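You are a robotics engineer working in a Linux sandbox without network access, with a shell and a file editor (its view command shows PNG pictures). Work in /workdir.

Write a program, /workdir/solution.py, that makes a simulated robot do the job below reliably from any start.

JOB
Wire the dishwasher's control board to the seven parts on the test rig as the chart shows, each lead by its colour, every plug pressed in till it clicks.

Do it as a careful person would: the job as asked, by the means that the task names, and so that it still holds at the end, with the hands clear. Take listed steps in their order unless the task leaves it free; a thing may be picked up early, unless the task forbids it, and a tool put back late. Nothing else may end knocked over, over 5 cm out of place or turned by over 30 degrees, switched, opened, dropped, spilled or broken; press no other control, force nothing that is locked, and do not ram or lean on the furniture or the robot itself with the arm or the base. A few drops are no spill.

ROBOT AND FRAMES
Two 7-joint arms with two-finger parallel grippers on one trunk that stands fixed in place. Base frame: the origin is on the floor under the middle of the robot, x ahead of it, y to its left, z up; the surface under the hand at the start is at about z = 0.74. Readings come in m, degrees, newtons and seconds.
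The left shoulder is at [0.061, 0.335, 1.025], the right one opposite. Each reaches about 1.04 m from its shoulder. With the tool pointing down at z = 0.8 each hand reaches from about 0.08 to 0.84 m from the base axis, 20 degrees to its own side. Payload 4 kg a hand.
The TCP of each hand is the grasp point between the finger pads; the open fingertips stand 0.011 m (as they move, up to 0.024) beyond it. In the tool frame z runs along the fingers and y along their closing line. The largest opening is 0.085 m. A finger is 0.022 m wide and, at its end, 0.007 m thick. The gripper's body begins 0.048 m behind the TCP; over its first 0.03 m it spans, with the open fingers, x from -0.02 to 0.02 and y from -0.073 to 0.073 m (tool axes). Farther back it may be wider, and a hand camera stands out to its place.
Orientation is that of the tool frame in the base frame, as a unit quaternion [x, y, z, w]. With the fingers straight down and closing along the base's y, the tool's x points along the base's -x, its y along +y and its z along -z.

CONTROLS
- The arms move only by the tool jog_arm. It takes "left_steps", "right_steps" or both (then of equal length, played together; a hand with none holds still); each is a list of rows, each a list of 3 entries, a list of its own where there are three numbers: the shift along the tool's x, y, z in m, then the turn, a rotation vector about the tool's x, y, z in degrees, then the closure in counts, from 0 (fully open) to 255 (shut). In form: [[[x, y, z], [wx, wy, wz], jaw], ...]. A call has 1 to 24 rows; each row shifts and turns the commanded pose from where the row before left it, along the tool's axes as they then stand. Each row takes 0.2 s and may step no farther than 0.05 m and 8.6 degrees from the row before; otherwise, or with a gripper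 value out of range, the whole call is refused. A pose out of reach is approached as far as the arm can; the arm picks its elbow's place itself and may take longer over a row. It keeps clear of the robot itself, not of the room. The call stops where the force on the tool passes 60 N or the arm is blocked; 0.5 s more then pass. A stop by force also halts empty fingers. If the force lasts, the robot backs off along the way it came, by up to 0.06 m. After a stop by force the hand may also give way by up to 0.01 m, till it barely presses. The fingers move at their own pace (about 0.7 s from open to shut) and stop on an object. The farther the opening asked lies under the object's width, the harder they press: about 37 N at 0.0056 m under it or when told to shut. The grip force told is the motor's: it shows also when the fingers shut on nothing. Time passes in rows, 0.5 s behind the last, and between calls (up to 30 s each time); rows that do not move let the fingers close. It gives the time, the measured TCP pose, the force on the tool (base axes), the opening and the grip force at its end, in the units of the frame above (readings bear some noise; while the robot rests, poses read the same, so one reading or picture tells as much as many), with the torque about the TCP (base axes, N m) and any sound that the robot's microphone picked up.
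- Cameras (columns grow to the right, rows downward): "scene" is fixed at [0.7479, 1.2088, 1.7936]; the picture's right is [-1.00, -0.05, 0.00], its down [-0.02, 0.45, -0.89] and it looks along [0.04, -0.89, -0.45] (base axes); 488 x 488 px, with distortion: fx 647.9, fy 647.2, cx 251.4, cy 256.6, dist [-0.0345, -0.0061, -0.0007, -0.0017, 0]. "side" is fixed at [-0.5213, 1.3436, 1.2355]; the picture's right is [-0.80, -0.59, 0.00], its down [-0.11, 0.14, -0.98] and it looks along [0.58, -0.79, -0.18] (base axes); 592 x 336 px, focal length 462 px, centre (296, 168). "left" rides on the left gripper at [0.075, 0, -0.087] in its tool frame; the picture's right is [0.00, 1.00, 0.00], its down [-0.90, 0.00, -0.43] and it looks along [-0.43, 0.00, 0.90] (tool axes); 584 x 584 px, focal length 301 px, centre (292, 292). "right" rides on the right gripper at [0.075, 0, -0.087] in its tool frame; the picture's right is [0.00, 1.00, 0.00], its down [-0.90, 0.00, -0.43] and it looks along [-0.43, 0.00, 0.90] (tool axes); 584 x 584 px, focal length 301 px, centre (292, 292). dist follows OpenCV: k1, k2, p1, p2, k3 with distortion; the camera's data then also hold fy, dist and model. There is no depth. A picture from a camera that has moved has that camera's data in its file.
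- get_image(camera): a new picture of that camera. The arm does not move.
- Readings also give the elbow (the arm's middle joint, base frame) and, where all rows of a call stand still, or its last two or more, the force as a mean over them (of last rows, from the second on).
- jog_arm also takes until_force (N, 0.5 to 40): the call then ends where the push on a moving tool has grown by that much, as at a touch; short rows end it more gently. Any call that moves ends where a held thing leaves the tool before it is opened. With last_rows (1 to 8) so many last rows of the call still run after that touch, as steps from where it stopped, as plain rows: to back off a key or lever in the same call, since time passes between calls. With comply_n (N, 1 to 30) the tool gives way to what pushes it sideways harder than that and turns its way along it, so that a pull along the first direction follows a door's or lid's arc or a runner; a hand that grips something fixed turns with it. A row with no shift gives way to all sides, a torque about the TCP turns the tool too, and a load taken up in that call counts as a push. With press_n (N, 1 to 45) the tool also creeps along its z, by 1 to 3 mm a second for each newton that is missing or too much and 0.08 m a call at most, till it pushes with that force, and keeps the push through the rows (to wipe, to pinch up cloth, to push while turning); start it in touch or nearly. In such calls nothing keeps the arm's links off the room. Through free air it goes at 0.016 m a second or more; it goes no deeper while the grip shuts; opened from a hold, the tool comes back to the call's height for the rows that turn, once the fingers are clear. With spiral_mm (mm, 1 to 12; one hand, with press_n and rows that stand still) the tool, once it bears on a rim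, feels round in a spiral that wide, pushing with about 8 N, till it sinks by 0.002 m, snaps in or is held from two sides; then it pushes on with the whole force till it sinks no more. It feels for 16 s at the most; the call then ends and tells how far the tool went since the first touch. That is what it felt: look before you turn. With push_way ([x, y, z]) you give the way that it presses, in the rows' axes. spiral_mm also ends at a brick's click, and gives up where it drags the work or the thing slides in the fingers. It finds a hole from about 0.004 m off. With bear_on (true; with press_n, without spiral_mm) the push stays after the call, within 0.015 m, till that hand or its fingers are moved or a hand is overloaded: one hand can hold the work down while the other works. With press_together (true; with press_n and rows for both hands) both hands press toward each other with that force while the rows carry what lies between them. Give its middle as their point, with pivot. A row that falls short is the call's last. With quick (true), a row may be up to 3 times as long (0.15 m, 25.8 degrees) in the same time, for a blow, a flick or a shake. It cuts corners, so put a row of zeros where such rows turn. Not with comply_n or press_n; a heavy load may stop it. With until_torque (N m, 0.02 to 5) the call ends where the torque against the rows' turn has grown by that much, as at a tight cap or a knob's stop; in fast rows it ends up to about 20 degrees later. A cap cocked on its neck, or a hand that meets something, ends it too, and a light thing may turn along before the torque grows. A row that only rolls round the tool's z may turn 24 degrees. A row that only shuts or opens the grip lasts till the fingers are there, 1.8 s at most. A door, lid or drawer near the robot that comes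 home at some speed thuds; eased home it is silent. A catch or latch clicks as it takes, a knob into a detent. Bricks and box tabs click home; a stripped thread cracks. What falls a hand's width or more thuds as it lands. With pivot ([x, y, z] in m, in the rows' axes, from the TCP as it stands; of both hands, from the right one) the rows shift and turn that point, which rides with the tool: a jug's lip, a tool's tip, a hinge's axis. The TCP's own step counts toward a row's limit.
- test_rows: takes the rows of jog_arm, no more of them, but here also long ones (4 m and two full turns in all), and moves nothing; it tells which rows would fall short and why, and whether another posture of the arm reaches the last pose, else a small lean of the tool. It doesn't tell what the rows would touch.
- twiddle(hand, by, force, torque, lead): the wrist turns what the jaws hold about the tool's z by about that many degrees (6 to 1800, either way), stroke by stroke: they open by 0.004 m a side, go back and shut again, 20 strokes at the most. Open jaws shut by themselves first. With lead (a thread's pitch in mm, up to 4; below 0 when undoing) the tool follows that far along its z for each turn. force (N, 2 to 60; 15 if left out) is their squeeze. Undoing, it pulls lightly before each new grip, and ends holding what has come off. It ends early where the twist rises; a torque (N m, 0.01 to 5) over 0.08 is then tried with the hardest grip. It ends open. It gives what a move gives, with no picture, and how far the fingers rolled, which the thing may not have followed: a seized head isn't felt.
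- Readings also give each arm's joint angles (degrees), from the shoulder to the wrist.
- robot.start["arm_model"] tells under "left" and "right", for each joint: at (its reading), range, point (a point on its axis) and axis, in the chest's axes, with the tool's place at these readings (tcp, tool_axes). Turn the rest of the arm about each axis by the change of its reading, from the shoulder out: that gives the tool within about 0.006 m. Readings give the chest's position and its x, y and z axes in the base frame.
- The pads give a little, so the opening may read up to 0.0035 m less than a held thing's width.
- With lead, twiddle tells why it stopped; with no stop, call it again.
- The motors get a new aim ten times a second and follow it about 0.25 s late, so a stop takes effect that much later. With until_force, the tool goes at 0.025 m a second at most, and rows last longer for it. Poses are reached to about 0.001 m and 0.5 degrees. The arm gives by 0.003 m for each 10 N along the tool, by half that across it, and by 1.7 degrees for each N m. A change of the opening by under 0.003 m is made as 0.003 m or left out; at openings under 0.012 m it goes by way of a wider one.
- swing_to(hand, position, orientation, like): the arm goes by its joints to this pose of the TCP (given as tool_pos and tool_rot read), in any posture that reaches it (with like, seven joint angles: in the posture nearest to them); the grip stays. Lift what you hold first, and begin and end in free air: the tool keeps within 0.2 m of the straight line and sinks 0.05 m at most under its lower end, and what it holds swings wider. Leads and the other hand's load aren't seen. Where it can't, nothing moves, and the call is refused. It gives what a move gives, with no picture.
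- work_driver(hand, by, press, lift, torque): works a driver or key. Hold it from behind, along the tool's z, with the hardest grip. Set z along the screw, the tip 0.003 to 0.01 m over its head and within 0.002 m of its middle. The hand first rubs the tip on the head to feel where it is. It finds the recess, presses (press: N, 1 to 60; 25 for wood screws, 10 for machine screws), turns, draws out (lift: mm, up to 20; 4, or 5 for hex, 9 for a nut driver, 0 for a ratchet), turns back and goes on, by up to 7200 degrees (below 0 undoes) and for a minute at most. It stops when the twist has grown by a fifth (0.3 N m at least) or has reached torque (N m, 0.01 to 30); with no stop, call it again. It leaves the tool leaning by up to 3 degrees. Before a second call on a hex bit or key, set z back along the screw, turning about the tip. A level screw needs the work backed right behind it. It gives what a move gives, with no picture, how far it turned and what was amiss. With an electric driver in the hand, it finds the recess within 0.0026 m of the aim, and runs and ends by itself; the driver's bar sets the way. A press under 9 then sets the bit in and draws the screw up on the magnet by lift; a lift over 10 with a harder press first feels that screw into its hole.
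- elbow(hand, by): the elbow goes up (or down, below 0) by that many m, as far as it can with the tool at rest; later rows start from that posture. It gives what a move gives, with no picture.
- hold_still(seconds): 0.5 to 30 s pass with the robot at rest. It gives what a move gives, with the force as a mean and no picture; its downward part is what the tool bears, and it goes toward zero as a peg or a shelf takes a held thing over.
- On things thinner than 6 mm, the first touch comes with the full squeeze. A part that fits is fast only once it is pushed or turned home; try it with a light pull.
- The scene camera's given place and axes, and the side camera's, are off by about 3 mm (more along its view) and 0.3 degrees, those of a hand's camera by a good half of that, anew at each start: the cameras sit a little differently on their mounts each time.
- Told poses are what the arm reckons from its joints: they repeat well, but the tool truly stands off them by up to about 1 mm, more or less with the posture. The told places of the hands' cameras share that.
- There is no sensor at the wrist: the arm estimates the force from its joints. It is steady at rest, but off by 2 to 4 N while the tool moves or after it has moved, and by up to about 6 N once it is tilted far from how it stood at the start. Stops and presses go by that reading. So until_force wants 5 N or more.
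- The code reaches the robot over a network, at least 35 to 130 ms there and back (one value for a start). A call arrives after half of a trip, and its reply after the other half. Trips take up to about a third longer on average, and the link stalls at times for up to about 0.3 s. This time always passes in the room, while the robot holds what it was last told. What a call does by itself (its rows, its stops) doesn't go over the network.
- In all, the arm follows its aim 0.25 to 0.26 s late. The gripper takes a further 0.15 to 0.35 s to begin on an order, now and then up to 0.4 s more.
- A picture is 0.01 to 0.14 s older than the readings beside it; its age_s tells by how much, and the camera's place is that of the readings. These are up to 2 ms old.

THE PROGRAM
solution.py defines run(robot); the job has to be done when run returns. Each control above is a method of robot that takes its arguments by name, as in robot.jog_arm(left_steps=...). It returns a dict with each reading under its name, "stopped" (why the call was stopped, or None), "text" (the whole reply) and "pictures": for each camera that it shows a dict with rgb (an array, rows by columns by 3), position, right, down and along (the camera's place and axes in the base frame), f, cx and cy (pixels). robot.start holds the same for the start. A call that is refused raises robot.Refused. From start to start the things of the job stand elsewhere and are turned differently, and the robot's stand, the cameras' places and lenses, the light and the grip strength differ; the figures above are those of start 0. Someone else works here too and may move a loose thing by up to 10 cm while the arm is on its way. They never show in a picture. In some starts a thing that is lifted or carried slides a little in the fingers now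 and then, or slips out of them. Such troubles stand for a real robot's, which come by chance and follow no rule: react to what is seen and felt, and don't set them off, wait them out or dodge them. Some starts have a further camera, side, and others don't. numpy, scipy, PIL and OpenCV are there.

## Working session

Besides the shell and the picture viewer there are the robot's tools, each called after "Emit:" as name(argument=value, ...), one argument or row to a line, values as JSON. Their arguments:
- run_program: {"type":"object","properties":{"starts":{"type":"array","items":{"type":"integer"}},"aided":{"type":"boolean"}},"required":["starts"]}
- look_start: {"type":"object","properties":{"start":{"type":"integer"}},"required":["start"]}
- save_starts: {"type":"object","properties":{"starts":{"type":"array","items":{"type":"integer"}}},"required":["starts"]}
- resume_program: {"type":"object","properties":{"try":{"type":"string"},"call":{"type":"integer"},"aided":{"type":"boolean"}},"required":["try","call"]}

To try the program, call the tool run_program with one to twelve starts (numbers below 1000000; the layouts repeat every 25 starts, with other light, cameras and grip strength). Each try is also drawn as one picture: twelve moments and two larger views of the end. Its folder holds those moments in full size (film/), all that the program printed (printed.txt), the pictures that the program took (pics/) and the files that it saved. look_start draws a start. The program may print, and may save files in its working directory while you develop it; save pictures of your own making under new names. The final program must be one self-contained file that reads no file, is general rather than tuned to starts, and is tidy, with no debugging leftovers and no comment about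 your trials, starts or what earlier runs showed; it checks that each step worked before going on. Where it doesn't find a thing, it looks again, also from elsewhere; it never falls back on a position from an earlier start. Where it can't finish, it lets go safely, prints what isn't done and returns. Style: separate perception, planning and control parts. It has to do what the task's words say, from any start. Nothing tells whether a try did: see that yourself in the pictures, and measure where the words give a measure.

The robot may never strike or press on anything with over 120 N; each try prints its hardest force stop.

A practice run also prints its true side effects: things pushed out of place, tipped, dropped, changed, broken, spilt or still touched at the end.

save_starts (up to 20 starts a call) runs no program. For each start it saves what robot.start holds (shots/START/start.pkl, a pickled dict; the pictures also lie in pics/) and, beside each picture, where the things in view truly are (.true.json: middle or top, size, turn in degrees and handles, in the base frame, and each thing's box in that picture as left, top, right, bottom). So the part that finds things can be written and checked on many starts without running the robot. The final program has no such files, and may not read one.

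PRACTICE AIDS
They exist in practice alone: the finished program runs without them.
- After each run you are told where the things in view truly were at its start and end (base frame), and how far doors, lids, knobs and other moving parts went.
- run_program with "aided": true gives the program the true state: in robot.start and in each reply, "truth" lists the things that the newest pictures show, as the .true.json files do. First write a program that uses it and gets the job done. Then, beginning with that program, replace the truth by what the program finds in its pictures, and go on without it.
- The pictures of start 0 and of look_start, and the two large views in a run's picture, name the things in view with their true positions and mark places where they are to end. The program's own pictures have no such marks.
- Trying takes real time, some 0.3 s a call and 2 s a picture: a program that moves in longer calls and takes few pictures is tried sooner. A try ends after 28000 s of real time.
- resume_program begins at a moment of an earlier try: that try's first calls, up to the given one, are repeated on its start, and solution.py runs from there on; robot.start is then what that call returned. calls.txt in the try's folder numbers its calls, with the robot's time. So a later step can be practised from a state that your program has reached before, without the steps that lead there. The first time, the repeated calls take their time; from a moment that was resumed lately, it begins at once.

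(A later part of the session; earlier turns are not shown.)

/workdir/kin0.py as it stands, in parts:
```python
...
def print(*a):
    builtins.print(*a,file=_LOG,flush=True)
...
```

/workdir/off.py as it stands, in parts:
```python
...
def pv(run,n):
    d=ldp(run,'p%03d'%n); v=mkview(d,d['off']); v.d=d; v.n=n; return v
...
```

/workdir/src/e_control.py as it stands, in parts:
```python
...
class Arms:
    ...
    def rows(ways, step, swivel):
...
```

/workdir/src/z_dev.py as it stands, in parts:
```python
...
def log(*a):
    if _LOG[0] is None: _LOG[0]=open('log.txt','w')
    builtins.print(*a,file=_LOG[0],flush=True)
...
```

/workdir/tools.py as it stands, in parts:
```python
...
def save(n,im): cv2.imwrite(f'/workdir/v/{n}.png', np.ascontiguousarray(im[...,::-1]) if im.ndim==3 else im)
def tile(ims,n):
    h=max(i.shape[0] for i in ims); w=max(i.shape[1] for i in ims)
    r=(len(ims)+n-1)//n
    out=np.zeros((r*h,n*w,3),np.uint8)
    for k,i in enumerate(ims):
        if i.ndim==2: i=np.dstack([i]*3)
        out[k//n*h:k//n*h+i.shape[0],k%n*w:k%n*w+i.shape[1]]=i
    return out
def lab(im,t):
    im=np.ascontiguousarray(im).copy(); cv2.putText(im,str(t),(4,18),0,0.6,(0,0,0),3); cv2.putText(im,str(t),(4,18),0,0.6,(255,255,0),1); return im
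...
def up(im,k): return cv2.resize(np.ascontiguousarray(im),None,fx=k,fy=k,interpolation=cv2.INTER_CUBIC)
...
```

```bash
cd /workdir && cat > lg.sh <<'E'
#!/bin/bash
# lg.sh RUN START FROM_PATTERN NLINES
grep -A${4:-30} -m1 -E "$3" runs/$1_start$2/log.txt | sed -E 's/ +/ /g; s/\[ /[/g; s/the right tool went since the first touch://; s/stopped in row . \(right hand\): it sank.*//' | cut -c1-${5:-200}
E
chmod +x lg.sh; ./lg.sh 012 9 "plug_in yellow J2" 24; python3 - <<'E'
from off import *
import glob
for s in (0,7,9,1):
    run=f'012_start{s}'; last=None
    for f in sorted(glob.glob(f'runs/{run}/p*.pkl')):
        d=pickle.load(open(f,'rb'))
        T=[t for t in d['truth'] or [] if t['name']=='yellow harness plug']
        if len(T)==2:
            c=np.array(min([t['centre'] for t in T],key=lambda c:c[0]))
            if last is None or np.linalg.norm(c-last)>0.004: print(s,f[-8:-4],d['step'],d['colour'],(c*1000).round())
            last=c
E
```

```text
== plug_in yellow J2 t 96.2 call 50 wall 179
 mv r [0.561 -0.291 0.84 ] err [1.2 0.2 0.6] 0.1 q [31 33 33 127 56 -17 -65] f [0. 0.9 0.4] gap 0.0168 t 97.7 c 51 
 pic 13 r
 fit [13] 0.50 [575.2 -289.5 811.3] d [-0.6 -1.3 0.1] [0. -4. -0.] vs truth [-0.4 1.5 -0.5] tilt 0 yaw 1.0
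 rig [575.1 -382.8 780.9] d [-0.4 0.2 -0. ] 0.7 [0.7 -0.2 0.8 0.8 0.8 0. 0. 0.8 0.2 0. 0.2 0.8 0. ]
 mv r [0.561 -0.291 0.823] err [-0.9 0.7 0.1] 0.1 q [32 36 36 128 51 -21 -62] f [-0.2 1.1 1.5] gap 0.0168 t 98.9 c 53 
 mv r [0.561 -0.291 0.823] err [0.3 -0.8 -0. ] 0.2 q [32 36 36 128 52 -21 -62] f [0. 1.4 1. ] gap 0.0168 t 99.7 c 54 
 mv r [0.561 -0.291 0.823] err [-0.3 -0.2 -0.1] 0.4 q [33 37 37 128 50 -22 -61] f [-0.2 2. 1.5] gap 0.0168 t 100.4 c 55 
 stay r 255 {'press_n': 35, 'spiral_mm': 4} gap 0.0168 fl [0.5 -0.1 0.3] fr [10.1 1.3 4.9] plug [573.8 -291.2 785.5] t 117.8 c 56  [-0.0018, -0.001, -0.0026]
 stay r 255 {'press_n': 45} gap 0.0171 fl [0.4 0. 0.3] fr [1.8 1.3 40.9] plug [574.7 -290.9 778.6] t 119.5 c 57 heard: snap
 mv r [0.559 -0.292 0.815] err [0.2 0. -8.1] 0.5 q [34 42 40 132 38 -33 -50] f [6.8 1.9 24.8] gap 0.0171 t 120.7 c 58 
 mv r [0.559 -0.292 0.812] err [0.2 0. -4.9] 0.4 q [33 42 39 132 39 -32 -50] f [9.5 2.2 14.6] gap 0.0171 t 121.7 c 59 
 mv r [0.56 -0.292 0.81 ] err [0.1 0. -2.9] 0.3 q [33 41 39 132 39 -32 -51] f [10.9 2.4 9. ] gap 0.0171 t 122.4 c 60 
 stay r 165 {} gap 0.0296 fl [0.4 -0.1 0.2] fr [0.1 1.9 1.6] plug [574.8 -291. 778.5] t 124.2 c 61 
 mv r [0.53 -0.293 0.847] err [-7.7 -0.5 -6.1] 2.1 q [34 31 38 136 43 -24 -51] f [-1.1 1.1 0.1] gap 0.0296 t 125.4 c 62 
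 mv r [0.59 -0.383 0.937] err [0.9 -0.7 -0.1] 0.2 q [-40 26 -43 113 51 18 -39] f [-0.9 0.8 2.4] gap 0.0296 t 127.8 c 63 
 pic 14 r
== pick green t 127.8 call 64 wall 244
 fit [2] 0.79 [652. -108.9 750.9] d [0. -0. 1.5] [1. -0. 0.] vs truth [0.1 1.3 0.9] tilt 90 yaw -95.0
 fit [2] 0.80 [690. -109.1 750.9] d [-0. -0. 3.7] [-1. -0. -0.] vs truth [-0.1 1.1 0.9] tilt 90 yaw -94.0
 mv r [0.652 -0.095 0.831] err [-0.3 0.4 -0.5] 0.3 q [1 67 -59 56 54 80 40] f [0.2 1.2 -1.5] gap 0.0296 t 132.6 c 65 
 pic 15 r
 fit [15] 0.95 [651.9 -108.7 750.9] d [0. -0.1 -4.7] [-0. 0. 0.] vs truth [-0.1 1.5 0.9] tilt 90 yaw -95.0
 fit [15] 0.85 [689.8 -108.2 750.9] d [-0. -0.2 -5.2] [-0. 0. -0.] vs truth [-0.3 2. 0.9] tilt 90 yaw -94.0
 mv r [0.652 -0.095 0.771] err [0. -0.1 -0.7] 0.3 q [1 71 -57 58 56 74 40] f [0.6 1.8 1.4] gap 0.0296 t 134.8 c 67 
0 p001 prepare  [581. -83. 750.]
0 p006 regrip yellow [ 634. -148. 1126.]
0 p008 catch yellow [ 623. -145. 1148.]
0 p010 plug_in yellow [ 588. -135.  931.]
0 p013 plug_in yellow [ 577. -294.  816.]
0 p014 plug_in yellow [ 577. -294.  788.]
0 p021 take green [ 486. -284.  667.]
7 p001 prepare  [ 580. -103.  750.]
7 p006 regrip yellow [ 634. -125. 1126.]
7 p008 catch yellow [ 621. -125. 1146.]
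7 p010 plug_in yellow [ 605. -120.  932.]
7 p013 plug_in yellow [ 590. -273.  817.]
7 p014 plug_in yellow [ 591. -273.  788.]
7 p021 take green [ 511. -273.  749.]
9 p001 prepare  [ 580. -103.  750.]
9 p006 regrip yellow [ 633. -144. 1125.]
9 p008 catch yellow [ 622. -143. 1146.]
9 p010 plug_in yellow [ 583. -128.  931.]
9 p013 plug_in yellow [ 576. -291.  819.]
9 p014 plug_in yellow [ 575. -291.  788.]
9 p021 take green [ 491. -279.  667.]
9 p023 plug_in green [ 487. -273.  670.]
1 p001 prepare  [575. -56. 750.]
1 p036 regrip yellow [ 633. -142. 1126.]
1 p038 catch yellow [ 625. -142. 1147.]
1 p040 plug_in yellow [ 603. -127.  930.]
1 p043 plug_in yellow [ 594. -291.  815.]
1 p044 plug_in yellow [ 595. -290.  788.]
1 p051 take green [ 491. -267.  693.]
```

```bash
cd /workdir && python3 -c "
from off import *
ims=[lab(cv2.resize((pv('012_start9',n).rgb*255).astype(np.uint8),(420,420),interpolation=cv2.INTER_AREA),n) for n in (14,16,18,19,20,21,22,23,24)]
save('a',tile(ims,3))
"; ./lg.sh 012 9 "regrip green" 45 170 | grep -v "fit\|pic"
```

```text
== regrip green t 136.0 call 68 wall 253
 mv r [0.653 -0.095 0.802] err [-0.4 -0.2 -0.4] 0.2 q [1 69 -59 57 55 77 41] f [0.4 1.3 -0.7] gap 0.0168 t 137.0 c 69 
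 mv r [0.617 -0.143 1.142] err [-0.5 -0.2 -0.2] 0.1 q [13 10 -22 110 90 34 -105] f [0.3 2.8 0.4] gap 0.0171 t 141.7 c 70 
 mv l [0.615 -0.093 1.09 ] err [-0. -0.6 0.1] 0.3 q [-17 78 -66 88 97 -43 -48] f [-0.9 0.4 1.5] gap 0.0229 t 144.1 c 71 
 mv l [0.62 -0.13 1.101] err [-0. 1.1 -0.2] 0.4 q [-13 78 -66 84 95 -42 -48] f [-0.5 -0.1 1.5] gap 0.0229 t 145.8 c 74 
 mv l [0.62 -0.13 1.101] err [0.2 0.1 0.1] 0.5 q [-13 77 -66 85 95 -41 -48] f [-0.2 -0.3 1. ] gap 0.0229 t 146.6 c 75 
 stay l 255 {} gap 0.0061 fl [0.7 -0.6 0.6] fr [-1.7 3. 0.9] plug t 147.9 c 76 
 stay r 165 {} gap 0.0299 fl [0.1 -1.2 0.2] fr [-0.9 2.9 0.7] plug [629.8 -143. 1119.7] t 149.1 c 77 
 mv r [0.631 -0.142 1.151] err [0.4 -0.6 -0.3] 0.3 q [12 43 -31 25 26 108 -25] f [-1. 0. -0.2] gap 0.0299 t 152.0 c 78 
 stay r 255 {} gap 0.0171 fl [0.1 -0.3 -0.6] fr [-1.3 -1. 0.4] plug [619.2 -143. 1128.2] t 153.4 c 79 
 stay l 185 {} gap 0.0229 fl [-0.1 -0.7 -0.2] fr [-1.5 0.1 0.1] plug [629.7 -143. 1119. ] t 154.7 c 80 
== catch green t 154.7 call 80 wall 287
 mv l [0.68 -0.062 0.878] err [0.8 0.5 0.1] 0.4 q [-10 87 -46 57 127 -59 -49] f [-1.2 -1. -0.3] gap 0.0229 t 157.8 c 81 
 mv r [0.62 -0.143 1.172] err [-0.1 0.8 0.5] 0.1 q [12 40 -31 27 26 107 -26] f [-0.2 0.4 -0.6] gap 0.0171 t 157.8 c 81 
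 stay l 150 {} gap 0.0348 fl [-1.2 -1.1 -0.3] fr [-0.4 0.5 -0.6] plug t 159.8 c 82 
 mv l [0.681 -0.113 0.876] err [-0.1 -0.5 -0.9] 0.3 q [-4 88 -47 54 126 -56 -50] f [-1.2 0.2 2.1] gap 0.0348 t 161.1 c 84 
 mv l [0.681 -0.14 0.874] err [-0.7 0.2 -0.2] 0.4 q [-1 89 -47 52 125 -55 -50] f [-1.8 0. 0.7] gap 0.0348 t 162.5 c 86 
 stay l 255 {} gap 0.0055 fl [-1.8 0. 0.7] fr [-0.6 0.3 -0.5] plug t 164.3 c 87 
== carry_both flow meter t 164.3 call 87 wall 301
 mv l [0.585 -0.216 0.912] err [0.7 -0.5 0.9] 0.5 q [-1 85 -57 74 115 -36 -34] f [-0.2 -0.6 0.2] gap 0.0055 t 167.3 c 88 
 mv r [0.662 -0.332 0.864] err [0.9 -0.8 1.5] 0.2 q [-8 35 -10 106 45 7 -42] f [-0.8 0.9 0.6] gap 0.0171 t 167.3 c 88 
== plug_in green flow meter t 167.3 call 88 wall 307
 mv r [0.662 -0.332 0.834] err [-0.1 -0.7 -0.2] 0.3 q [-1 38 -1 108 46 0 -44] f [0.1 0.2 -0.3] gap 0.0171 t 168.2 c 89 
 rig [575.5 -382.4 780.9] d [-0. 0.6 -0. ] 0.5 [0. 0. 0. 0. 0. 0. 0. 0.8 0. 0.8 0.8 0.4]
 mv r [0.662 -0.332 0.817] err [-0.3 0.4 -0.4] 0.3 q [1 40 3 109 44 -3 -44] f [-1. 1.2 0.2] gap 0.0171 t 169.4 c 91 
 stay r 255 {'press_n': 35, 'spiral_mm': 4} gap 0.0168 fl [-0.8 0.4 0.5] fr [0.3 3.3 11.2] plug [675.4 -332.1 779.3] t 187.0 c 92  [-0.0003, -0.0009, -0.0024]
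 stay r 255 {'press_n': 45} gap 0.0168 fl [-0.7 0.2 0.8] fr [-12. 2.1 41.7] plug [676.7 -331.8 771.7] t 188.8 c 93 heard: snap
 mv r [0.662 -0.333 0.809] err [0.2 0. -8.3] 0.4 q [3 42 7 110 41 -10 -39] f [-7.6 3.9 29.3] gap 0.0168 t 189.9 c 94 
 mv r [0.662 -0.333 0.806] err [0.2 0. -5.8] 0.4 q [2 42 6 110 41 -9 -40] f [-5.3 3.4 20.4] gap 0.0168 t 190.9 c 95 
 mv r [0.663 -0.333 0.804] err [0.1 0. -4. ] 0.4 q [2 42 5 110 42 -8 -40] f [-2.6 3.8 14.2] gap 0.0168 t 191.8 c 96 
 stay r 165 {} gap 0.0296 fl [-1.2 0.8 1. ] fr [-0.3 1.4 1.3] plug [676.7 -331.8 771.6] t 193.4 c 97 
 mv r [0.635 -0.334 0.842] err [-2.3 -1.8 -9.3] 1.4 q [-1 36 0 114 43 -3 -40] f [-0.3 2. -0.1] gap 0.0296 t 194.6 c 98 
== take green t 194.6 call 98 wall 389
 mv r [0.545 -0.228 0.997] err [0.6 0. 0.9] 0.4 q [-11 13 -34 113 39 28 -51] f [-0.5 2.1 2.3] gap 0.0296 t 196.8 c 99 heard: pop
```

View /workdir/v/a.png

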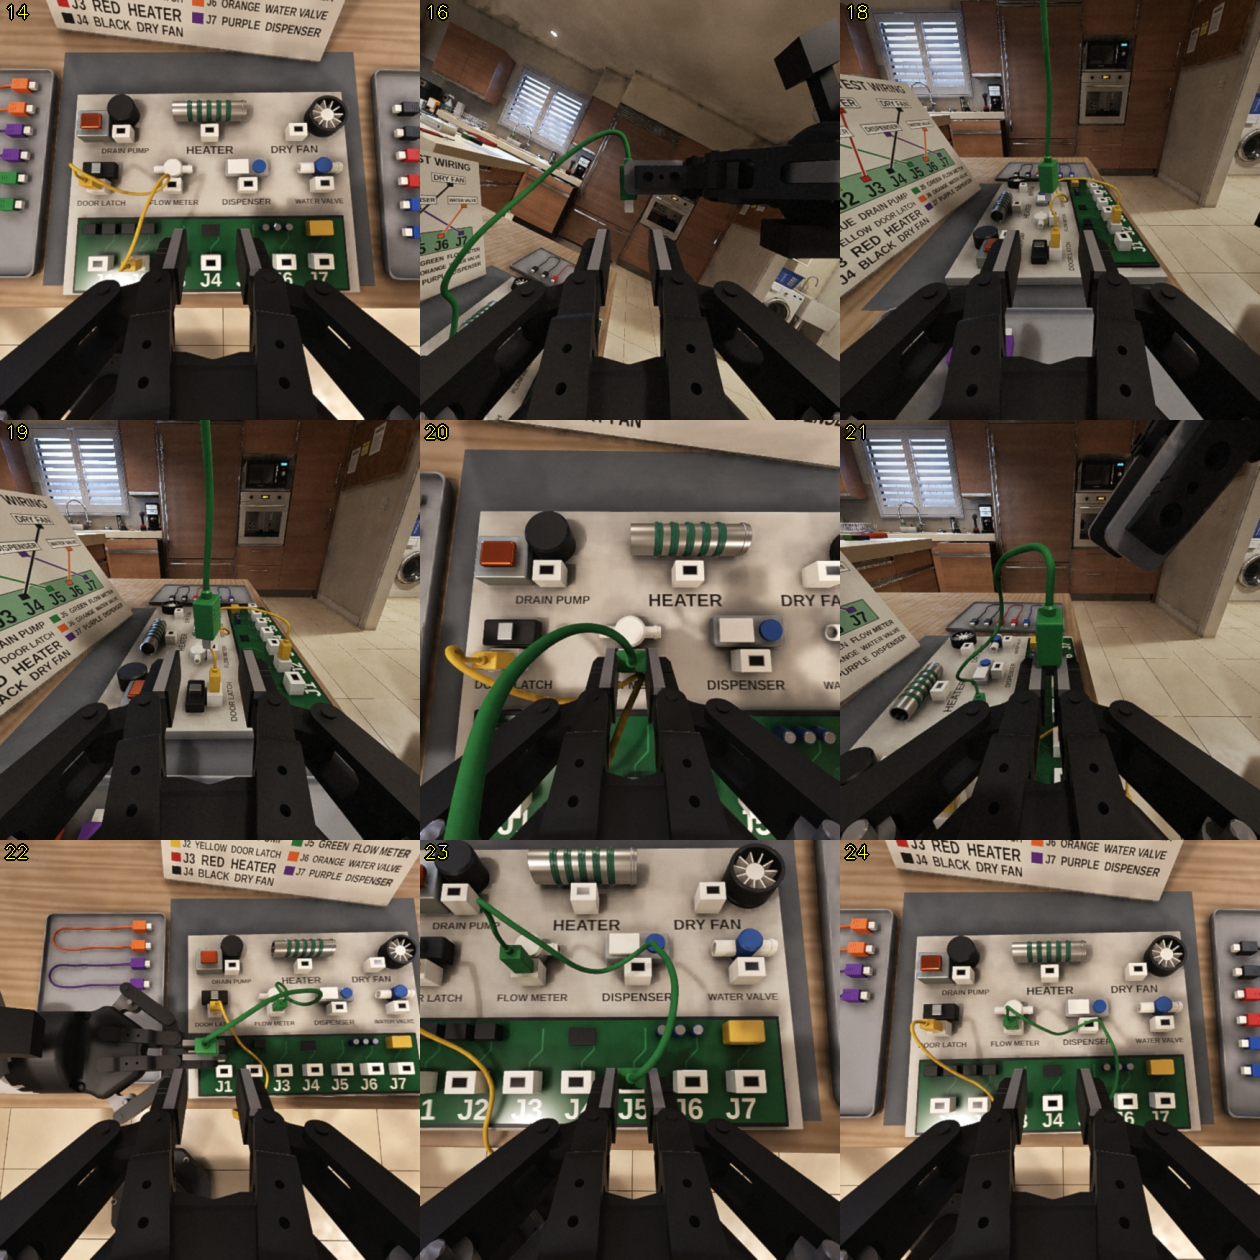

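```bash
cd /workdir && grep -c "pop" runs/012_start*/log.txt; python3 -c "
from off import *
def c(run,n): return lab(up((pv(run,n).rgb*255).astype(np.uint8)[50:430,60:524],1.35),run[-2:]+' %d'%n)
save('a',tile([c('012_start2',44),c('012_start2',64),c('012_start1',74),c('012_start9',74)],2))
"
```

```text
runs/012_start0/log.txt:1
runs/012_start1/log.txt:1
runs/012_start19/log.txt:0
runs/012_start2/log.txt:0
runs/012_start24/log.txt:0
runs/012_start5/log.txt:0
runs/012_start7/log.txt:1
runs/012_start9/log.txt:1
```

View /workdir/v/a.png

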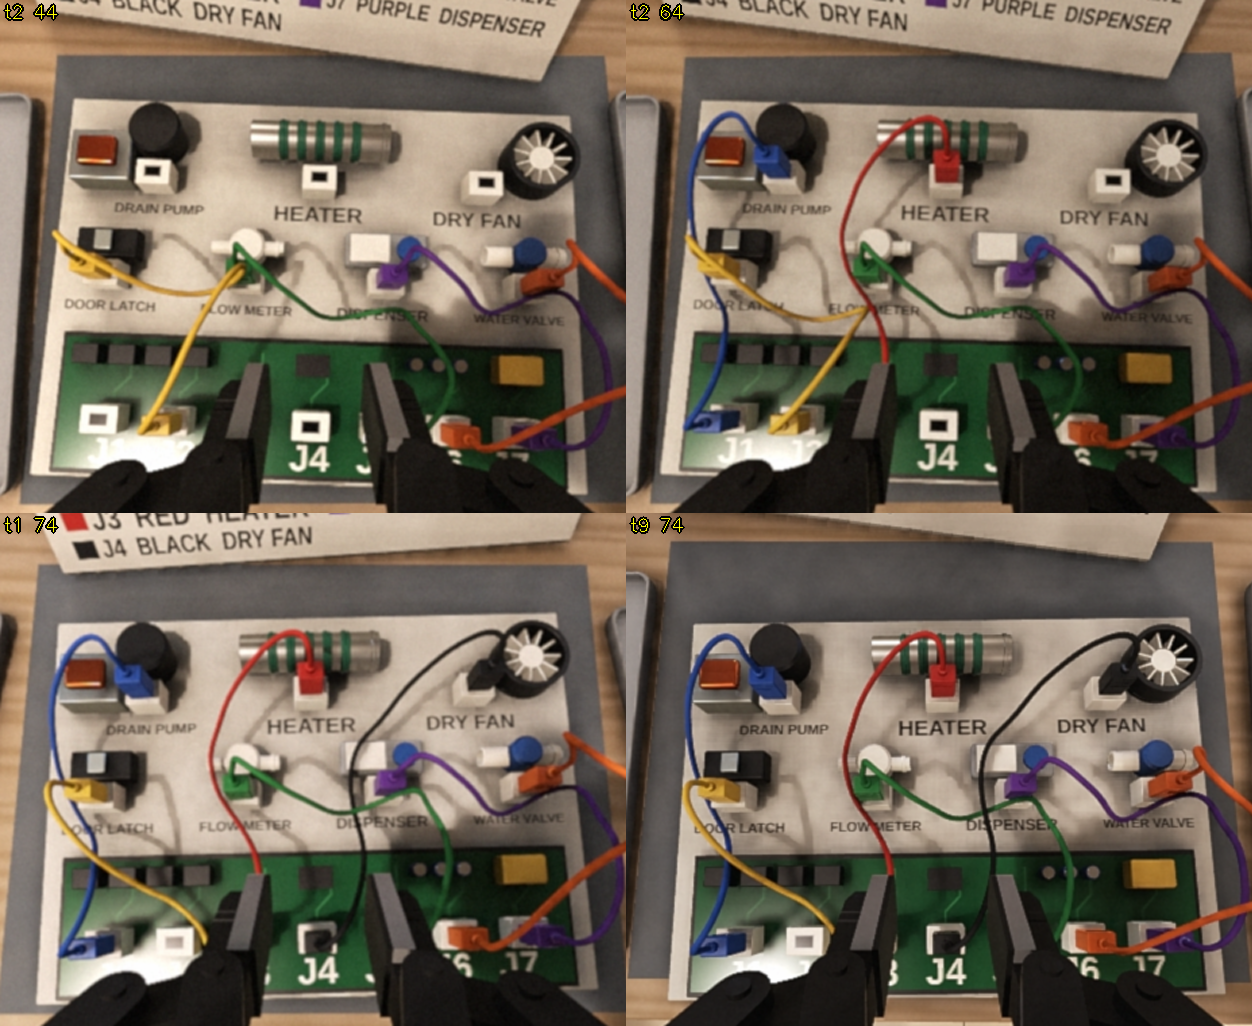

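```bash
cd /workdir
./lg.sh 012 2 "pick black" 22 190; echo; ./lg.sh 012 5 "regrip red" 10; echo; ./lg.sh 012 24 "pick red" 14;  echo; ./lg.sh 012 19 "catch black" 14; grep -h -A8 "== catch" runs/012_start*/log.txt | grep -E "^== catch|vs truth" | awk '/^==/{printf "\n%s ",$3; next}{print $0}' | sed -E 's/ +/ /g; s/\[ /[/g' | grep -o "^[a-z]* \|d \[.*" | paste -sd' ' | sed -E 's/(yellow|green|purple|orange|blue|red|black)/\n\1/g' | cut -c1-150 | sort | head -40
```

```text
== pick black t 535.8 call 307 wall 1099
 fit [2] 0.93 [760.1 -644.1 750. ] d [0. -0.1 2.5] [1. 0. -0.] 
 fit [2] 0.95 [798.5 -644. 750. ] d [-0. -0.5 0.6] [1. -0. 0.] 
 mv r [0.745 -0.651 0.829] err [1.7 0.3 -0.3] 0.2 q [-29 68 -17 31 17 70 -70] f [0.6 2.7 -1.4] gap 0.0297 t 540.8 c 308 
 pic 65 r
 fit [65] 0.95 [796.5 -643.7 750. ] d [0. -0.5 0.9] [-1. -0. -0.] 
 fit [65] 0.91 [758.7 -644.1 750. ] d [0. -0.7 -3.5] [-1. 0. 0.] 
 mv r [0.755 -0.656 0.772] err [0.7 0.2 1.2] 0.3 q [-28 73 -16 29 17 66 -68] f [-0.9 1.3 -2.6] gap 0.0297 t 542.9 c 310 
 stay r 255 {} gap 0.018 fl [1. 4.6 3.7] fr [-1.2 1.5 -2.9] plug t 544.2 c 311 
== regrip black t 544.2 call 311 wall 1106
 mv r [0.755 -0.655 0.803] err [0.1 -0.1 -0.4] 0.1 q [-28 72 -16 28 16 69 -67] f [-0.2 3.1 -2. ] gap 0.0 t 545.4 c 312 stopped in row 2 (right hand): the held thing left the tool; the comman
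 mv r [0.614 -0.123 1.14 ] err [0.6 -0.4 -0.6] 0.1 q [35 11 -2 113 101 35 -119] f [-2.8 1.7 0.6] gap 0.0 t 551.7 c 313 
 mv l [0.615 -0.073 1.09 ] err [-1.3 1.5 -0.7] 0.3 q [-12 66 -43 90 85 -63 -49] f [1.6 2.7 1.8] gap 0.0229 t 554.8 c 314 
 pic 66 l
 pic 67 r
 fit [66, 67] 0.04 [628. -123.3 1121. ] d [-3. 0. -0.4] [-0. 1. 0.] 
 mv l [0.619 -0.111 1.103] err [0.2 0.1 -0. ] 0.2 q [-7 66 -44 86 83 -61 -49] f [0.6 4.4 2.7] gap 0.0229 t 556.5 c 317 
 stay l 255 {} gap 0.0 fl [0.7 4.2 2.9] fr [-3.7 1.9 0.2] plug t 558.1 c 318 
!! TROUBLE regrip the left hand missed the nose
Traceback (most recent call last):
 File "solution.py", line 831, in run
 try: _run(r)
 ~~~~^^^

== regrip red t 106.1 call 61 wall 154
 mv r [0.688 -0.666 0.802] err [0.1 0.2 -0.3] 0.0 q [-25 71 14 26 -14 81 -54] f [0.3 -0.6 -0.9] gap 0.0168 t 107.2 c 62 
 mv r [0.618 -0.117 1.142] err [1.4 -0.6 -1.6] 0.2 q [52 11 18 109 84 28 -104] f [0.5 -0.5 0.2] gap 0.0168 t 113.5 c 63 
 mv r [0.618 -0.117 1.142] err [-0.7 2. 0.6] 0.3 q [52 11 17 108 82 29 -101] f [0.6 -1. 0. ] gap 0.0168 t 115.0 c 64 
 mv r [0.618 -0.117 1.142] err [0.6 -1.1 -1.2] 0.2 q [52 10 18 109 84 28 -103] f [0.5 -0.5 1.4] gap 0.0168 t 115.8 c 65 
 mv l [0.615 -0.068 1.09 ] err [-0.1 -0.2 -1. ] 0.2 q [-20 77 -64 90 99 -45 -49] f [1.4 2.6 1.2] gap 0.0227 t 118.1 c 66 
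 pic 16 l
 pic 17 r
 fit [16, 17] 0.57 [630.3 -117.7 1117.6] d [0.4 -0.6 1.3] [0. -6. -0.] vs truth [1.2 0.2 -0.4] tilt 33 yaw 0.0
 mv l [0.619 -0.105 1.101] err [-0.4 0.4 0.5] 0.3 q [-16 75 -65 89 92 -41 -52] f [2.1 1.8 0.4] gap 0.0227 t 120.0 c 69 
 stay l 255 {} gap 0.0059 fl [1.8 1.5 0.5] fr [0.6 -0.3 0.1] plug t 121.2 c 70 

== pick red t 116.4 call 64 wall 204
 fit [2] 0.89 [686.2 -722.9 750. ] d [-0. -0.2 -0.3] [1. 0. 0.] vs truth [1. -1.1 0. ] tilt 90 yaw -87.0
 fit [2] 0.87 [724.2 -723. 750. ] d [-0. -0.2 1.6] [1. -0. 0.] vs truth [1.1 -1.2 0. ] tilt 90 yaw -91.0
 mv r [0.678 -0.732 0.83 ] err [0.8 0.1 1.3] 0.4 q [-35 69 -13 27 13 77 -61] f [0.5 0.2 1.3] gap 0.0301 t 121.0 c 65 
 pic 15 r
 fit [15] 0.99 [685.2 -722.3 750. ] d [0. 0.8 -3.7] [-0. 0. -0.] vs truth [0.3 -0.5 0. ] tilt 90 yaw -87.0
 fit [15] 0.97 [723.4 -722.6 750. ] d [-0. 0.6 -4. ] [0. 0. -0.] vs truth [0.4 -0.8 0. ] tilt 90 yaw -91.0
 mv r [0.683 -0.734 0.771] err [-0.5 -0. -1.4] 0.3 q [-35 74 -13 28 13 72 -60] f [0.4 1.6 1.8] gap 0.0301 t 123.0 c 67 
 mv r [0.683 -0.734 0.771] err [0.3 -0. 0.1] 0.3 q [-35 74 -13 27 13 72 -60] f [0.9 0.4 0.8] gap 0.0301 t 123.8 c 68 
 stay r 255 {} gap 0.0176 fl [2. 1.4 -1.6] fr [1.2 0.3 1. ] plug t 125.0 c 69 
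== regrip red t 125.0 call 69 wall 212
 mv r [0.683 -0.734 0.802] err [-1.1 0.2 0.1] 0.0 q [-35 72 -13 26 12 76 -59] f [0.3 1. -1.2] gap 0.0176 t 126.0 c 70 
 mv r [0.616 -0.203 1.141] err [52.6 -521.7 -208.5] 95.4 q [-37 58 -17 35 15 76 -56] f [-0.3 0.7 0.7] gap 0.0 t 127.6 c 71 stopped in row 5 (right hand): the held thing left the tool; the commanded po
!! TROUBLE regrip an arm did not arrive (stopped in row 5 (right hand): the held thing left the tool; the commanded pose is now the measured one)
Traceback (most recent call last):

== catch black t 231.5 call 134 wall 389
 mv l [0.68 -0.072 0.878] err [1.5 0.5 -1.3] 0.5 q [-6 85 -39 56 120 -62 -47] f [0.5 2.8 -0.6] gap 0.0228 t 233.9 c 135 
 mv r [0.62 -0.154 1.172] err [0.4 -0. 0. ] 0.4 q [31 40 48 30 -31 108 -6] f [1.2 -1.1 0.4] gap 0.0173 t 233.9 c 135 
 stay l 150 {} gap 0.0347 fl [1. 2.9 -0.9] fr [1.5 0. 1.6] plug t 235.0 c 136 
 pic 28 l
 fit [28] 0.93 [674.8 -162.7 893.3] d [-5.2 8.9 -3.3] [6. -2. -23.] 
 mv l [0.675 -0.126 0.881] err [0.2 0.1 0.4] 0.0 q [-2 86 -41 55 118 -58 -47] f [2.6 3.7 -0.3] gap 0.0347 t 236.5 c 138 
 pic 29 l
 fit [29] 0.87 [674.2 -168.2 892.4] d [-2.7 4.8 0.3] [1. -0. -8.] 
 mv l [0.674 -0.157 0.88 ] err [0. -0.1 -0.5] 0.0 q [1 86 -41 53 117 -57 -47] f [2.4 4.5 1. ] gap 0.0347 t 237.8 c 140 
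 stay l 255 {} gap 0.0116 fl [2.5 4.5 1. ] fr [1.5 -0.2 1.7] plug t 239.1 c 141 
!! TROUBLE catch the left hand missed the nose
Traceback (most recent call last):
 File "solution.py", line 831, in run
 try: _run(r)

black 
black  
black  
blue  d [2.2 -6.8 4.9] [1. -2. -15.] vs truth [0.5 0.1 -0.7] tilt 5 yaw -166.0   d [0. -1.5 -0. ] [1. -0. 0.] vs truth [0.2 1.4 -0.6] tilt 5 yaw -166.
blue  d [2.3 -0. 6.5] [0. -1. -14.] vs truth [0.5 -6.9 -2.3] tilt 5 yaw -163.0   d [0.3 -2.4 -0.1] [0. -0. -2.] vs truth [0.3 -4.5 -2.3] tilt 5 yaw -1
blue  d [2.4 -5.8 5.1] [1. -1. -17.] vs truth [0.6 -3.2 -0.9] tilt 5 yaw -161.0   d [0.1 -1.8 -0.7] [0. -1. -3.] vs truth [0.3 -1.4 -0.2] tilt 5 yaw -
blue  d [2.8 -5.5 5. ] [2. -1. -14.] vs truth [-0. -0.7 0.2] tilt 5 yaw -166.0   d [0. 0.1 0.7] [1. 0. -0.] vs truth [0. -1. -0.5] tilt 5 yaw -166.0 
blue  d [2.9 -5.7 5. ] [1. -1. -17.] vs truth [1.1 -0.7 0.2] tilt 5 yaw -165.0   d [-0.3 -0.3 -0.1] [1. -1. 1.] vs truth [0.8 -0.6 0.3] tilt 5 yaw -16
blue  d [3.4 -5.1 5.8] [3. -2. -15.] vs truth [-0.3 -1.4 -0.6] tilt 5 yaw -164.0   d [-0.5 -0.7 -0.8] [-0. -0. -2.] vs truth [-0.8 -0.8 0.3] tilt 5 ya
blue  d [5.8 -6.4 4.9] [0. -2. -19.] vs truth [0. -2.1 -0.7] tilt 5 yaw -161.0   d [-0.7 -1.7 -0.2] [1. -1. -0.] vs truth [0. -0.8 -0.5] tilt 5 yaw -1
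green  d [0.8 6.5 2. ] [-1. -2. 14.] vs truth [-1. 1.6 0.2] tilt 5 yaw -19.0   d [0.4 2.3 1.1] [-0. -1. 3.] vs truth [-1.1 -0.7 -0.9] tilt 5 yaw -19.0
green  d [0.8 9. 0.6] [1. -1. 16.] vs truth [-0. 0.7 0.6] tilt 5 yaw -21.0   d [-0.1 1.4 0.6] [-0. -1. 2.] vs truth [-0.4 -0.7 -0. ] tilt 5 yaw -21.0 
green  d [2.8 6.1 1.6] [1. -3. 16.] vs truth [0.2 2.8 1.6] tilt 5 yaw -22.0   d [0.3 4.1 1.1] [-1. -1. 3.] vs truth [0.4 -1.1 0.5] tilt 5 yaw -21.0 
green  d [3.2 7.8 3.7] [-2. -3. 15.] vs truth [-0.4 -0.7 -0.6] tilt 5 yaw -19.0   d [-1.6 1.2 0.4] [1. 0. 2.] vs truth [-0.3 -0.6 0.2] tilt 5 yaw -19.
green  d [3.3 6.3 1.9] [-1. -1. 14.] vs truth [0.5 1.1 -0.7] tilt 5 yaw -18.0   d [0.5 1.1 0.4] [-1. -0. 1.] vs truth [0.8 0. -1.1] tilt 5 yaw -18.0 
orange  
orange  
orange  
orange  
purple  d [1. 9.8 6.3] [-2. -3. 17.] vs truth [0.5 -1.5 -0.1] tilt 5 yaw -21.0   d [-0.8 0.1 -0.2] [1. -0. 2.] vs truth [-0.3 -1.4 0.1] tilt 5 yaw -21
purple  d [1.8 2.6 4.7] [-0. -1. 13.] vs truth [0.9 2.8 -0.5] tilt 5 yaw -15.0   d [0.6 2.5 0.2] [-1. 0. -1.] vs truth [0.9 0.4 -0.7] tilt 5 yaw -15.0
purple  d [2.5 1.4 4.4] [3. -1. 8.] vs truth [-0.4 4.1 0.8] tilt 5 yaw -15.0   d [0.5 4.3 0.6] [-1. 0. 4.] vs truth [-0.5 -0. -0.1] tilt 5 yaw -15.0 
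purple  d [4.6 5.9 4.8] [-1. -2. 12.] vs truth [-0.2 0.3 0.4] tilt 5 yaw -16.0   d [-1.2 -0. -0.1] [0. 0. -0.] vs truth [-0.3 0.5 0.5] tilt 5 yaw -15.
red  d [2. -6.9 -1.5] [1. -2. -18.] vs truth [0.3 -2.3 -0.3] tilt 5 yaw -162.0   d [-0.6 -0.5 0.2] [-0. -1. 0.] vs truth [0.7 -1.9 -0.4] tilt 5 yaw -1
red  d [3. -5.5 -0.8] [-1. -1. -18.] vs truth [0.2 -3.2 -1. ] tilt 5 yaw -162.0   d [-1.1 -1.1 0.2] [1. -0. -1.] vs truth [-0.2 -2.6 -1.2] tilt 5 yaw 
red  d [3.3 -7.2 -1.3] [1. -2. -16.] vs truth [-0.4 0.1 0.5] tilt 5 yaw -163.0   d [-1. 0.5 0.2] [0. -0. -0.] vs truth [-0.2 -0.7 0.3] tilt 5 yaw -164
red  d [5.1 -7.3 -0.6] [3. -1. -17.] vs truth [0.2 0. -0.2] tilt 5 yaw -162.0   d [-0.5 -0. -0.3] [1. -1. -2.] vs truth [-0.1 -0.2 0. ] tilt 5 yaw -16
yellow  d [0.2 4.5 4.8] [-1. -2. 16.] vs truth [-0.6 3.7 1.4] tilt 5 yaw -20.0   d [0.2 2.4 0.4] [-1. -0. 2.] vs truth [-1.1 1.4 1. ] tilt 5 yaw -20.0
yellow  d [0.8 4.4 3.7] [-2. -2. 18.] vs truth [0.1 4.6 2.5] tilt 5 yaw -20.0   d [0.6 1.9 0.5] [-0. -0. 1.] vs truth [0. 2.7 2. ] tilt 5 yaw -20.0 
yellow  d [2.3 1.3 2.2] [0. -1. 16.] vs truth [0.5 6. 1. ] tilt 5 yaw -20.0   d [1. 4.1 1. ] [-1. -1. 2.] vs truth [0.4 1.9 -0. ] tilt 5 yaw -20.0 
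yellow  d [3.4 3.6 3.6] [-1. -2. 17.] vs truth [-0.3 4.4 1.6] tilt 5 yaw -20.0   d [-0.5 3.3 0.7] [0. -0. 2.] vs truth [0.2 1.3 0.9] tilt 5 yaw -20.0 
yellow  d [5.7 3.2 4.1] [-1. -2. 16.] vs truth [1. 3.9 1.1] tilt 5 yaw -18.0   d [-0.9 2.4 0.8] [-1. -0. 3.] vs truth [-0.5 2. 1.4] tilt 5 yaw -18.0 
```

```bash
cd /workdir && for s in 0 7 2 9 1 24 5 19; do echo -n "$s: "; grep -B2 -E "^== regrip" runs/012_start$s/log.txt | grep -E "stay r 255|^== regrip" | awk '/stay/{g=$6; next}{printf "%s %s  ", $3, g}'; echo; done; for s in 9 1 19; do ./lg.sh 012 $s "pick black" 45 150 | grep -E "fit|pic|stay l 255"; echo; done; python3 -c "
from off import *
def c(run,n,b): return lab(up((pv(run,n).rgb*255).astype(np.uint8)[b[0]:b[1],b[2]:b[3]],b[4]),run[-2:]+' %d'%n)
ims=[c('012_start19',25,(0,400,92,492,1)),c('012_start19',26,(0,400,0,400,1)),c('012_start19',28,(130,330,192,392,2)),c('012_start19',29,(150,350,192,392,2))]
ims+=[c('012_start1',25,(0,400,92,492,1)),c('012_start1',26,(0,400,0,400,1)),c('012_start1',28,(130,330,192,392,2)),c('012_start1',29,(150,350,192,392,2))]
save('a',tile(ims,4))
"
```

```text
0: yellow 0.0168  green 0.0168  purple 0.0168  orange 0.018  blue 0.0168  
7: yellow 0.0172  green 0.0172  
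2: yellow 0.0167  green 0.0167  purple 0.0167  orange 0.018  blue 0.0172  red 0.0167  black 0.018  
9: yellow 0.0171  green 0.0168  purple 0.0168  orange 0.018  blue 0.0171  red 0.0171  black 0.018  
1: blue 0.0168  red 0.0172  black 0.0181  yellow 0.0168  green 0.0168  purple 0.0168  orange 0.0181  
24: blue 0.0173  red 0.0176  
5: blue 0.0168  red 0.0171  
19: blue 0.0167  red 0.0173  black 0.0173  
== pick black t 531.0 call 309 wall 1072
 fit [2] 0.97 [795.9 -664.8 750.9] d [-0. -1.9 1.8] [4. -0. -0.] 
 fit [2] 0.52 [835.6 -841.7 750.9] d [0. -3.4 -2. ] [6. 0. 0.] 
 fit [2] 0.76 [757.2 -663.4 750.9] d [-0. -3.2 1.2] [3. -0. -0.] 
 pic 65 r
 fit [65] 0.90 [757.3 -663.5 750.9] d [0. -1.3 -0.9] [1. 0. 0.] 
 fit [65] 0.93 [795. -664.8 750.9] d [0. -1. -0.2] [1. -0. -0.] 
 pic 66 l
 pic 67 r
 fit [66, 67] 0.61 [631.2 -144.1 1117.8] d [2.4 0.5 1.7] [0. -0. 0.] 
 stay l 255 {} gap 0.0064 fl [-3.2 -1.4 1. ] fr [1.5 4.3 0.4] plug t 552.9 c 321 
 pic 68 l
 fit [68] 0.97 [682.3 -134.5 886.9] d [2.3 -8.5 3.1] [0. -1. -21.] 
 pic 69 l
 fit [69] 0.95 [681.9 -134.4 886.6] d [-0.3 -0.2 0.3] [0. -2. -1.] 
 stay l 255 {} gap 0.0055 fl [-0.3 -2.2 2.4] fr [0.4 1.5 0.8] plug t 570.0 c 333 
 pic 70 r
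 fit [70] 0.52 [752. -500.9 804.8] d [0.5 -0.1 -0.1] [0. -1. -0.] 

== pick black t 218.9 call 121 wall 375
 fit [2] 0.95 [795.2 -659.3 749.9] d [-0. -1.8 3.2] [4. 0. 0.] 
 fit [2] 0.79 [756.9 -664.5 749.9] d [0. -1.3 2.1] [4. -0. 0.] 
 pic 25 r
 fit [25] 0.90 [793.1 -660.1 749.9] d [-0. -1.2 0.5] [1. -0. 0.] 
 fit [25] 0.92 [755.8 -664.8 749.9] d [0. -2.1 1.6] [3. -0. -0.] 
 pic 26 l
 pic 27 r
 fit [26, 27] 0.63 [631.5 -141. 1118.7] d [0.2 -0.6 0.9] [-0. -2. -0.] 
 stay l 255 {} gap 0.0063 fl [-2.6 1.2 -0.6] fr [0.8 -0.9 -3.3] plug t 242.0 c 132 
 pic 28 l
 fit [28] 0.93 [681.6 -134.8 887.7] d [1.6 -7.1 2.3] [2. -2. -22.] 
 pic 29 l
 fit [29] 0.93 [681.5 -133.3 888. ] d [0.4 -1.5 -0.2] [-0. -0. -1.] 
 stay l 255 {} gap 0.0057 fl [-2.3 0.2 -1.6] fr [1.1 -0.1 -1.1] plug t 259.7 c 144 
 pic 30 r
 fit [30] 0.51 [776. -497.7 803.3] d [-0.2 -0.2 -0.2] [0. 0. -0.] 

== pick black t 197.5 call 113 wall 342
 fit [2] 0.80 [798.6 -689.7 750.7] d [-0. -2.6 2.9] [4. 0. 0.] 
 pic 25 r
 fit [25] 0.83 [760.9 -688.8 750.7] d [0. -0.9 -0.2] [1. -0. 0.] 
 fit [25] 0.95 [798.6 -689.4 750.7] d [-0. -0.6 1.2] [1. -0. -0.] 
 pic 26 l
 pic 27 r
 fit [26, 27] 0.64 [629.2 -154.8 1119.8] d [0. 0.9 1. ] [-0. -0. 0.] 
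 stay l 255 {} gap 0.0065 fl [0.7 3.5 0.9] fr [4.5 1.6 0.9] plug t 224.9 c 130 
 pic 28 l
 fit [28] 0.93 [674.8 -162.7 893.3] d [-5.2 8.9 -3.3] [6. -2. -23.] 
 pic 29 l
 fit [29] 0.87 [674.2 -168.2 892.4] d [-2.7 4.8 0.3] [1. -0. -8.] 
 stay l 255 {} gap 0.0116 fl [2.5 4.5 1. ] fr [1.5 -0.2 1.7] plug t 239.1 c 141 
```

View /workdir/v/a.png

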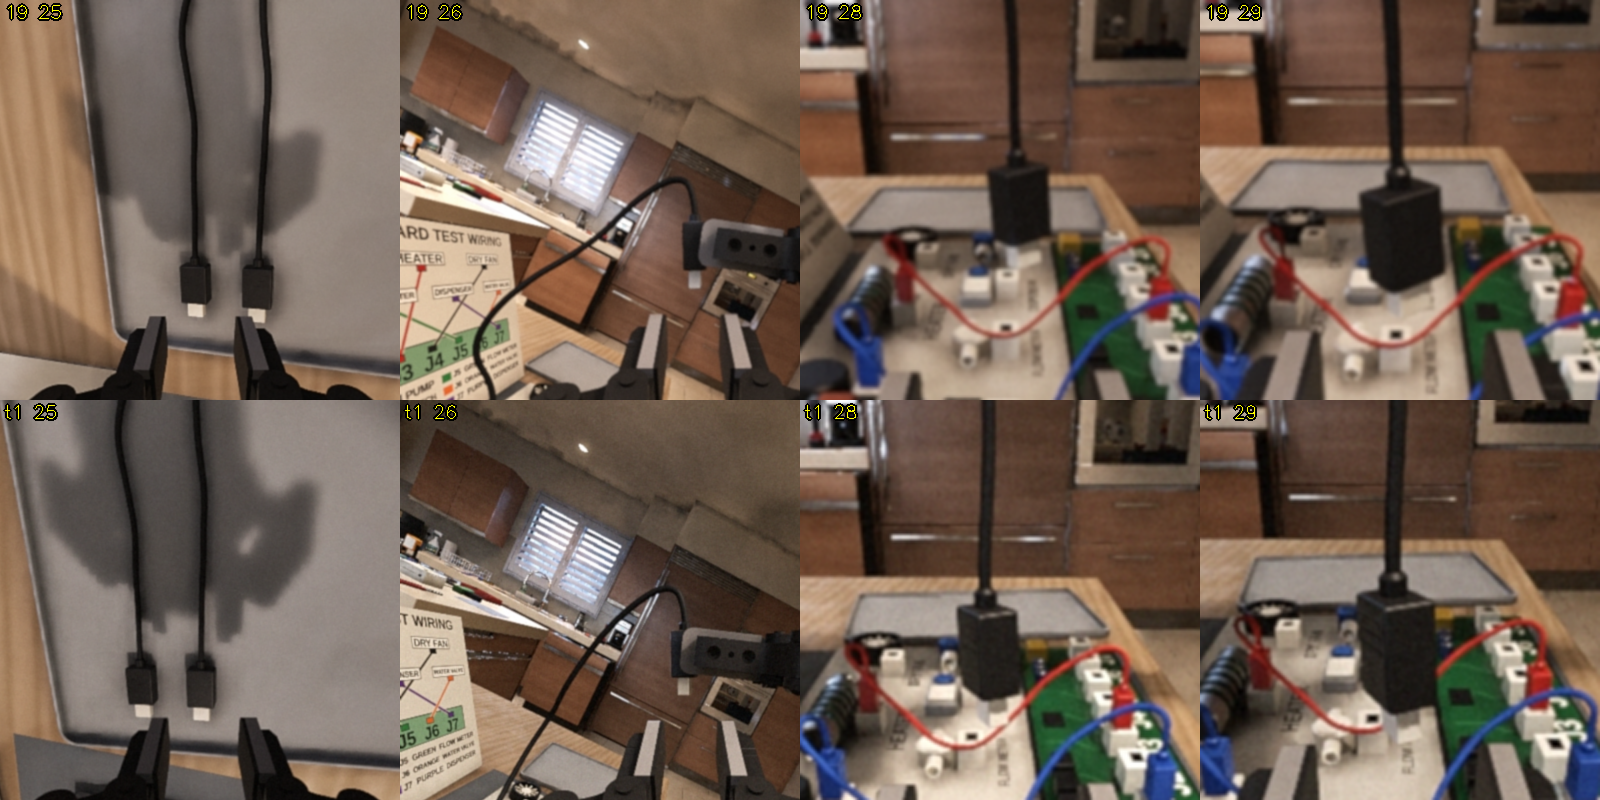

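```bash
cd /workdir
./lg.sh 012 5 "regrip red" 18 220 | tail -8; python3 - <<'E'
from off import *
import glob
for run in sorted(glob.glob('runs/01[0-2]_*')):
    first={}; done=set(); out=[]
    for f in sorted(glob.glob(f'{run}/p[0-9]*.pkl')):
        d=pickle.load(open(f,'rb'))
        if d['step']!='pick': done.add(d['colour'])
        for t in d['truth'] or []:
            c=t['name'].split()[0]
            if t['name'].endswith('lead') and c not in done:
                p=np.array(t['centre']); first.setdefault(c,p)
                if np.linalg.norm(p-first[c])>0.003: out.append((f[-8:-4],c,(p-first[c]).round(3))); first[c]=p
    if out: print(run,out)
print({t['name'] for t in d['truth']})
E
grep -h "mv" runs/012_start*/log.txt | grep -E "reach|blocked|stopped" | sed -E 's/ +/ /g' | cut -c1-260 | head
```

```text
 stay r 165 {} gap 0.03 fl [2.5 1.5 0.4] fr [-0.4 -0.8 0. ] plug [630.5 -117.9 1119.1] t 122.4 c 71 
 mv r [0.635 -0.118 1.149] err [-1.8 -0.2 -0.6] 4.0 q [20 50 -8 8 8 117 -20] f [1.5 -0.1 0. ] gap 0.03 t 125.8 c 72 right hand out of reach, approached as far as the arm can: row 10 (row 10: joint 6 at its end (1 is at t
 mv r [0.635 -0.118 1.149] err [-2.3 -1.1 -1. ] 3.8 q [20 49 2 9 0 117 -20] f [0.4 0. 0.7] gap 0.03 t 126.8 c 73 right hand out of reach, approached as far as the arm can: row 1 (row 1: joint 6 at its end (1 is at the sh
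 mv r [0.635 -0.118 1.149] err [-3. -0.8 -1.4] 3.6 q [20 49 2 9 0 117 -20] f [-0.1 0.2 0. ] gap 0.03 t 127.6 c 74 right hand out of reach, approached as far as the arm can: row 1 (row 1: joint 6 at its end (1 is at the s
!! TROUBLE regrip an arm did not arrive (None)
Traceback (most recent call last):
 File "solution.py", line 831, in run
 try: _run(r)
{'green harness lead', 'black harness lead', 'blue harness lead', 'purple harness plug', 'green harness plug', 'yellow harness lead', 'red harness lead', 'red harness plug', 'yellow harness plug', 'purple harness lead', 'blue harness plug'}
 mv r [ 0.755 -0.655 0.803] err [ 0.1 -0.1 -0.4] 0.1 q [-28 72 -16 28 16 69 -67] f [-0.2 3.1 -2. ] gap 0.0 t 545.4 c 312 stopped in row 2 (right hand): the held thing left the tool; the commanded pose is now the measured one
 mv r [ 0.616 -0.203 1.141] err [ 52.6 -521.7 -208.5] 95.4 q [-37 58 -17 35 15 76 -56] f [-0.3 0.7 0.7] gap 0.0 t 127.6 c 71 stopped in row 5 (right hand): the held thing left the tool; the commanded pose is now the measured one
 mv r [ 0.634 -0.116 1.151] err [-2.3 -1. -1.2] 0.9 q [ 20 50 -3 7 4 118 -20] f [ 1.1 -0.4 0.4] gap 0.03 t 51.6 c 25 right hand out of reach, approached as far as the arm can: row 1 (row 1: joint 6 at its end (1 is at the shoulder); short by 0.003 m and 1.0 de
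 mv r [ 0.635 -0.118 1.149] err [-1.8 -0.2 -0.6] 4.0 q [ 20 50 -8 8 8 117 -20] f [ 1.5 -0.1 0. ] gap 0.03 t 125.8 c 72 right hand out of reach, approached as far as the arm can: row 10 (row 10: joint 6 at its end (1 is at the shoulder); short by 0.002 m and 4.
 mv r [ 0.635 -0.118 1.149] err [-2.3 -1.1 -1. ] 3.8 q [ 20 49 2 9 0 117 -20] f [0.4 0. 0.7] gap 0.03 t 126.8 c 73 right hand out of reach, approached as far as the arm can: row 1 (row 1: joint 6 at its end (1 is at the shoulder); short by 0.003 m and 4.0 degr
 mv r [ 0.635 -0.118 1.149] err [-3. -0.8 -1.4] 3.6 q [ 20 49 2 9 0 117 -20] f [-0.1 0.2 0. ] gap 0.03 t 127.6 c 74 right hand out of reach, approached as far as the arm can: row 1 (row 1: joint 6 at its end (1 is at the shoulder); short by 0.004 m and 4.0 deg
```

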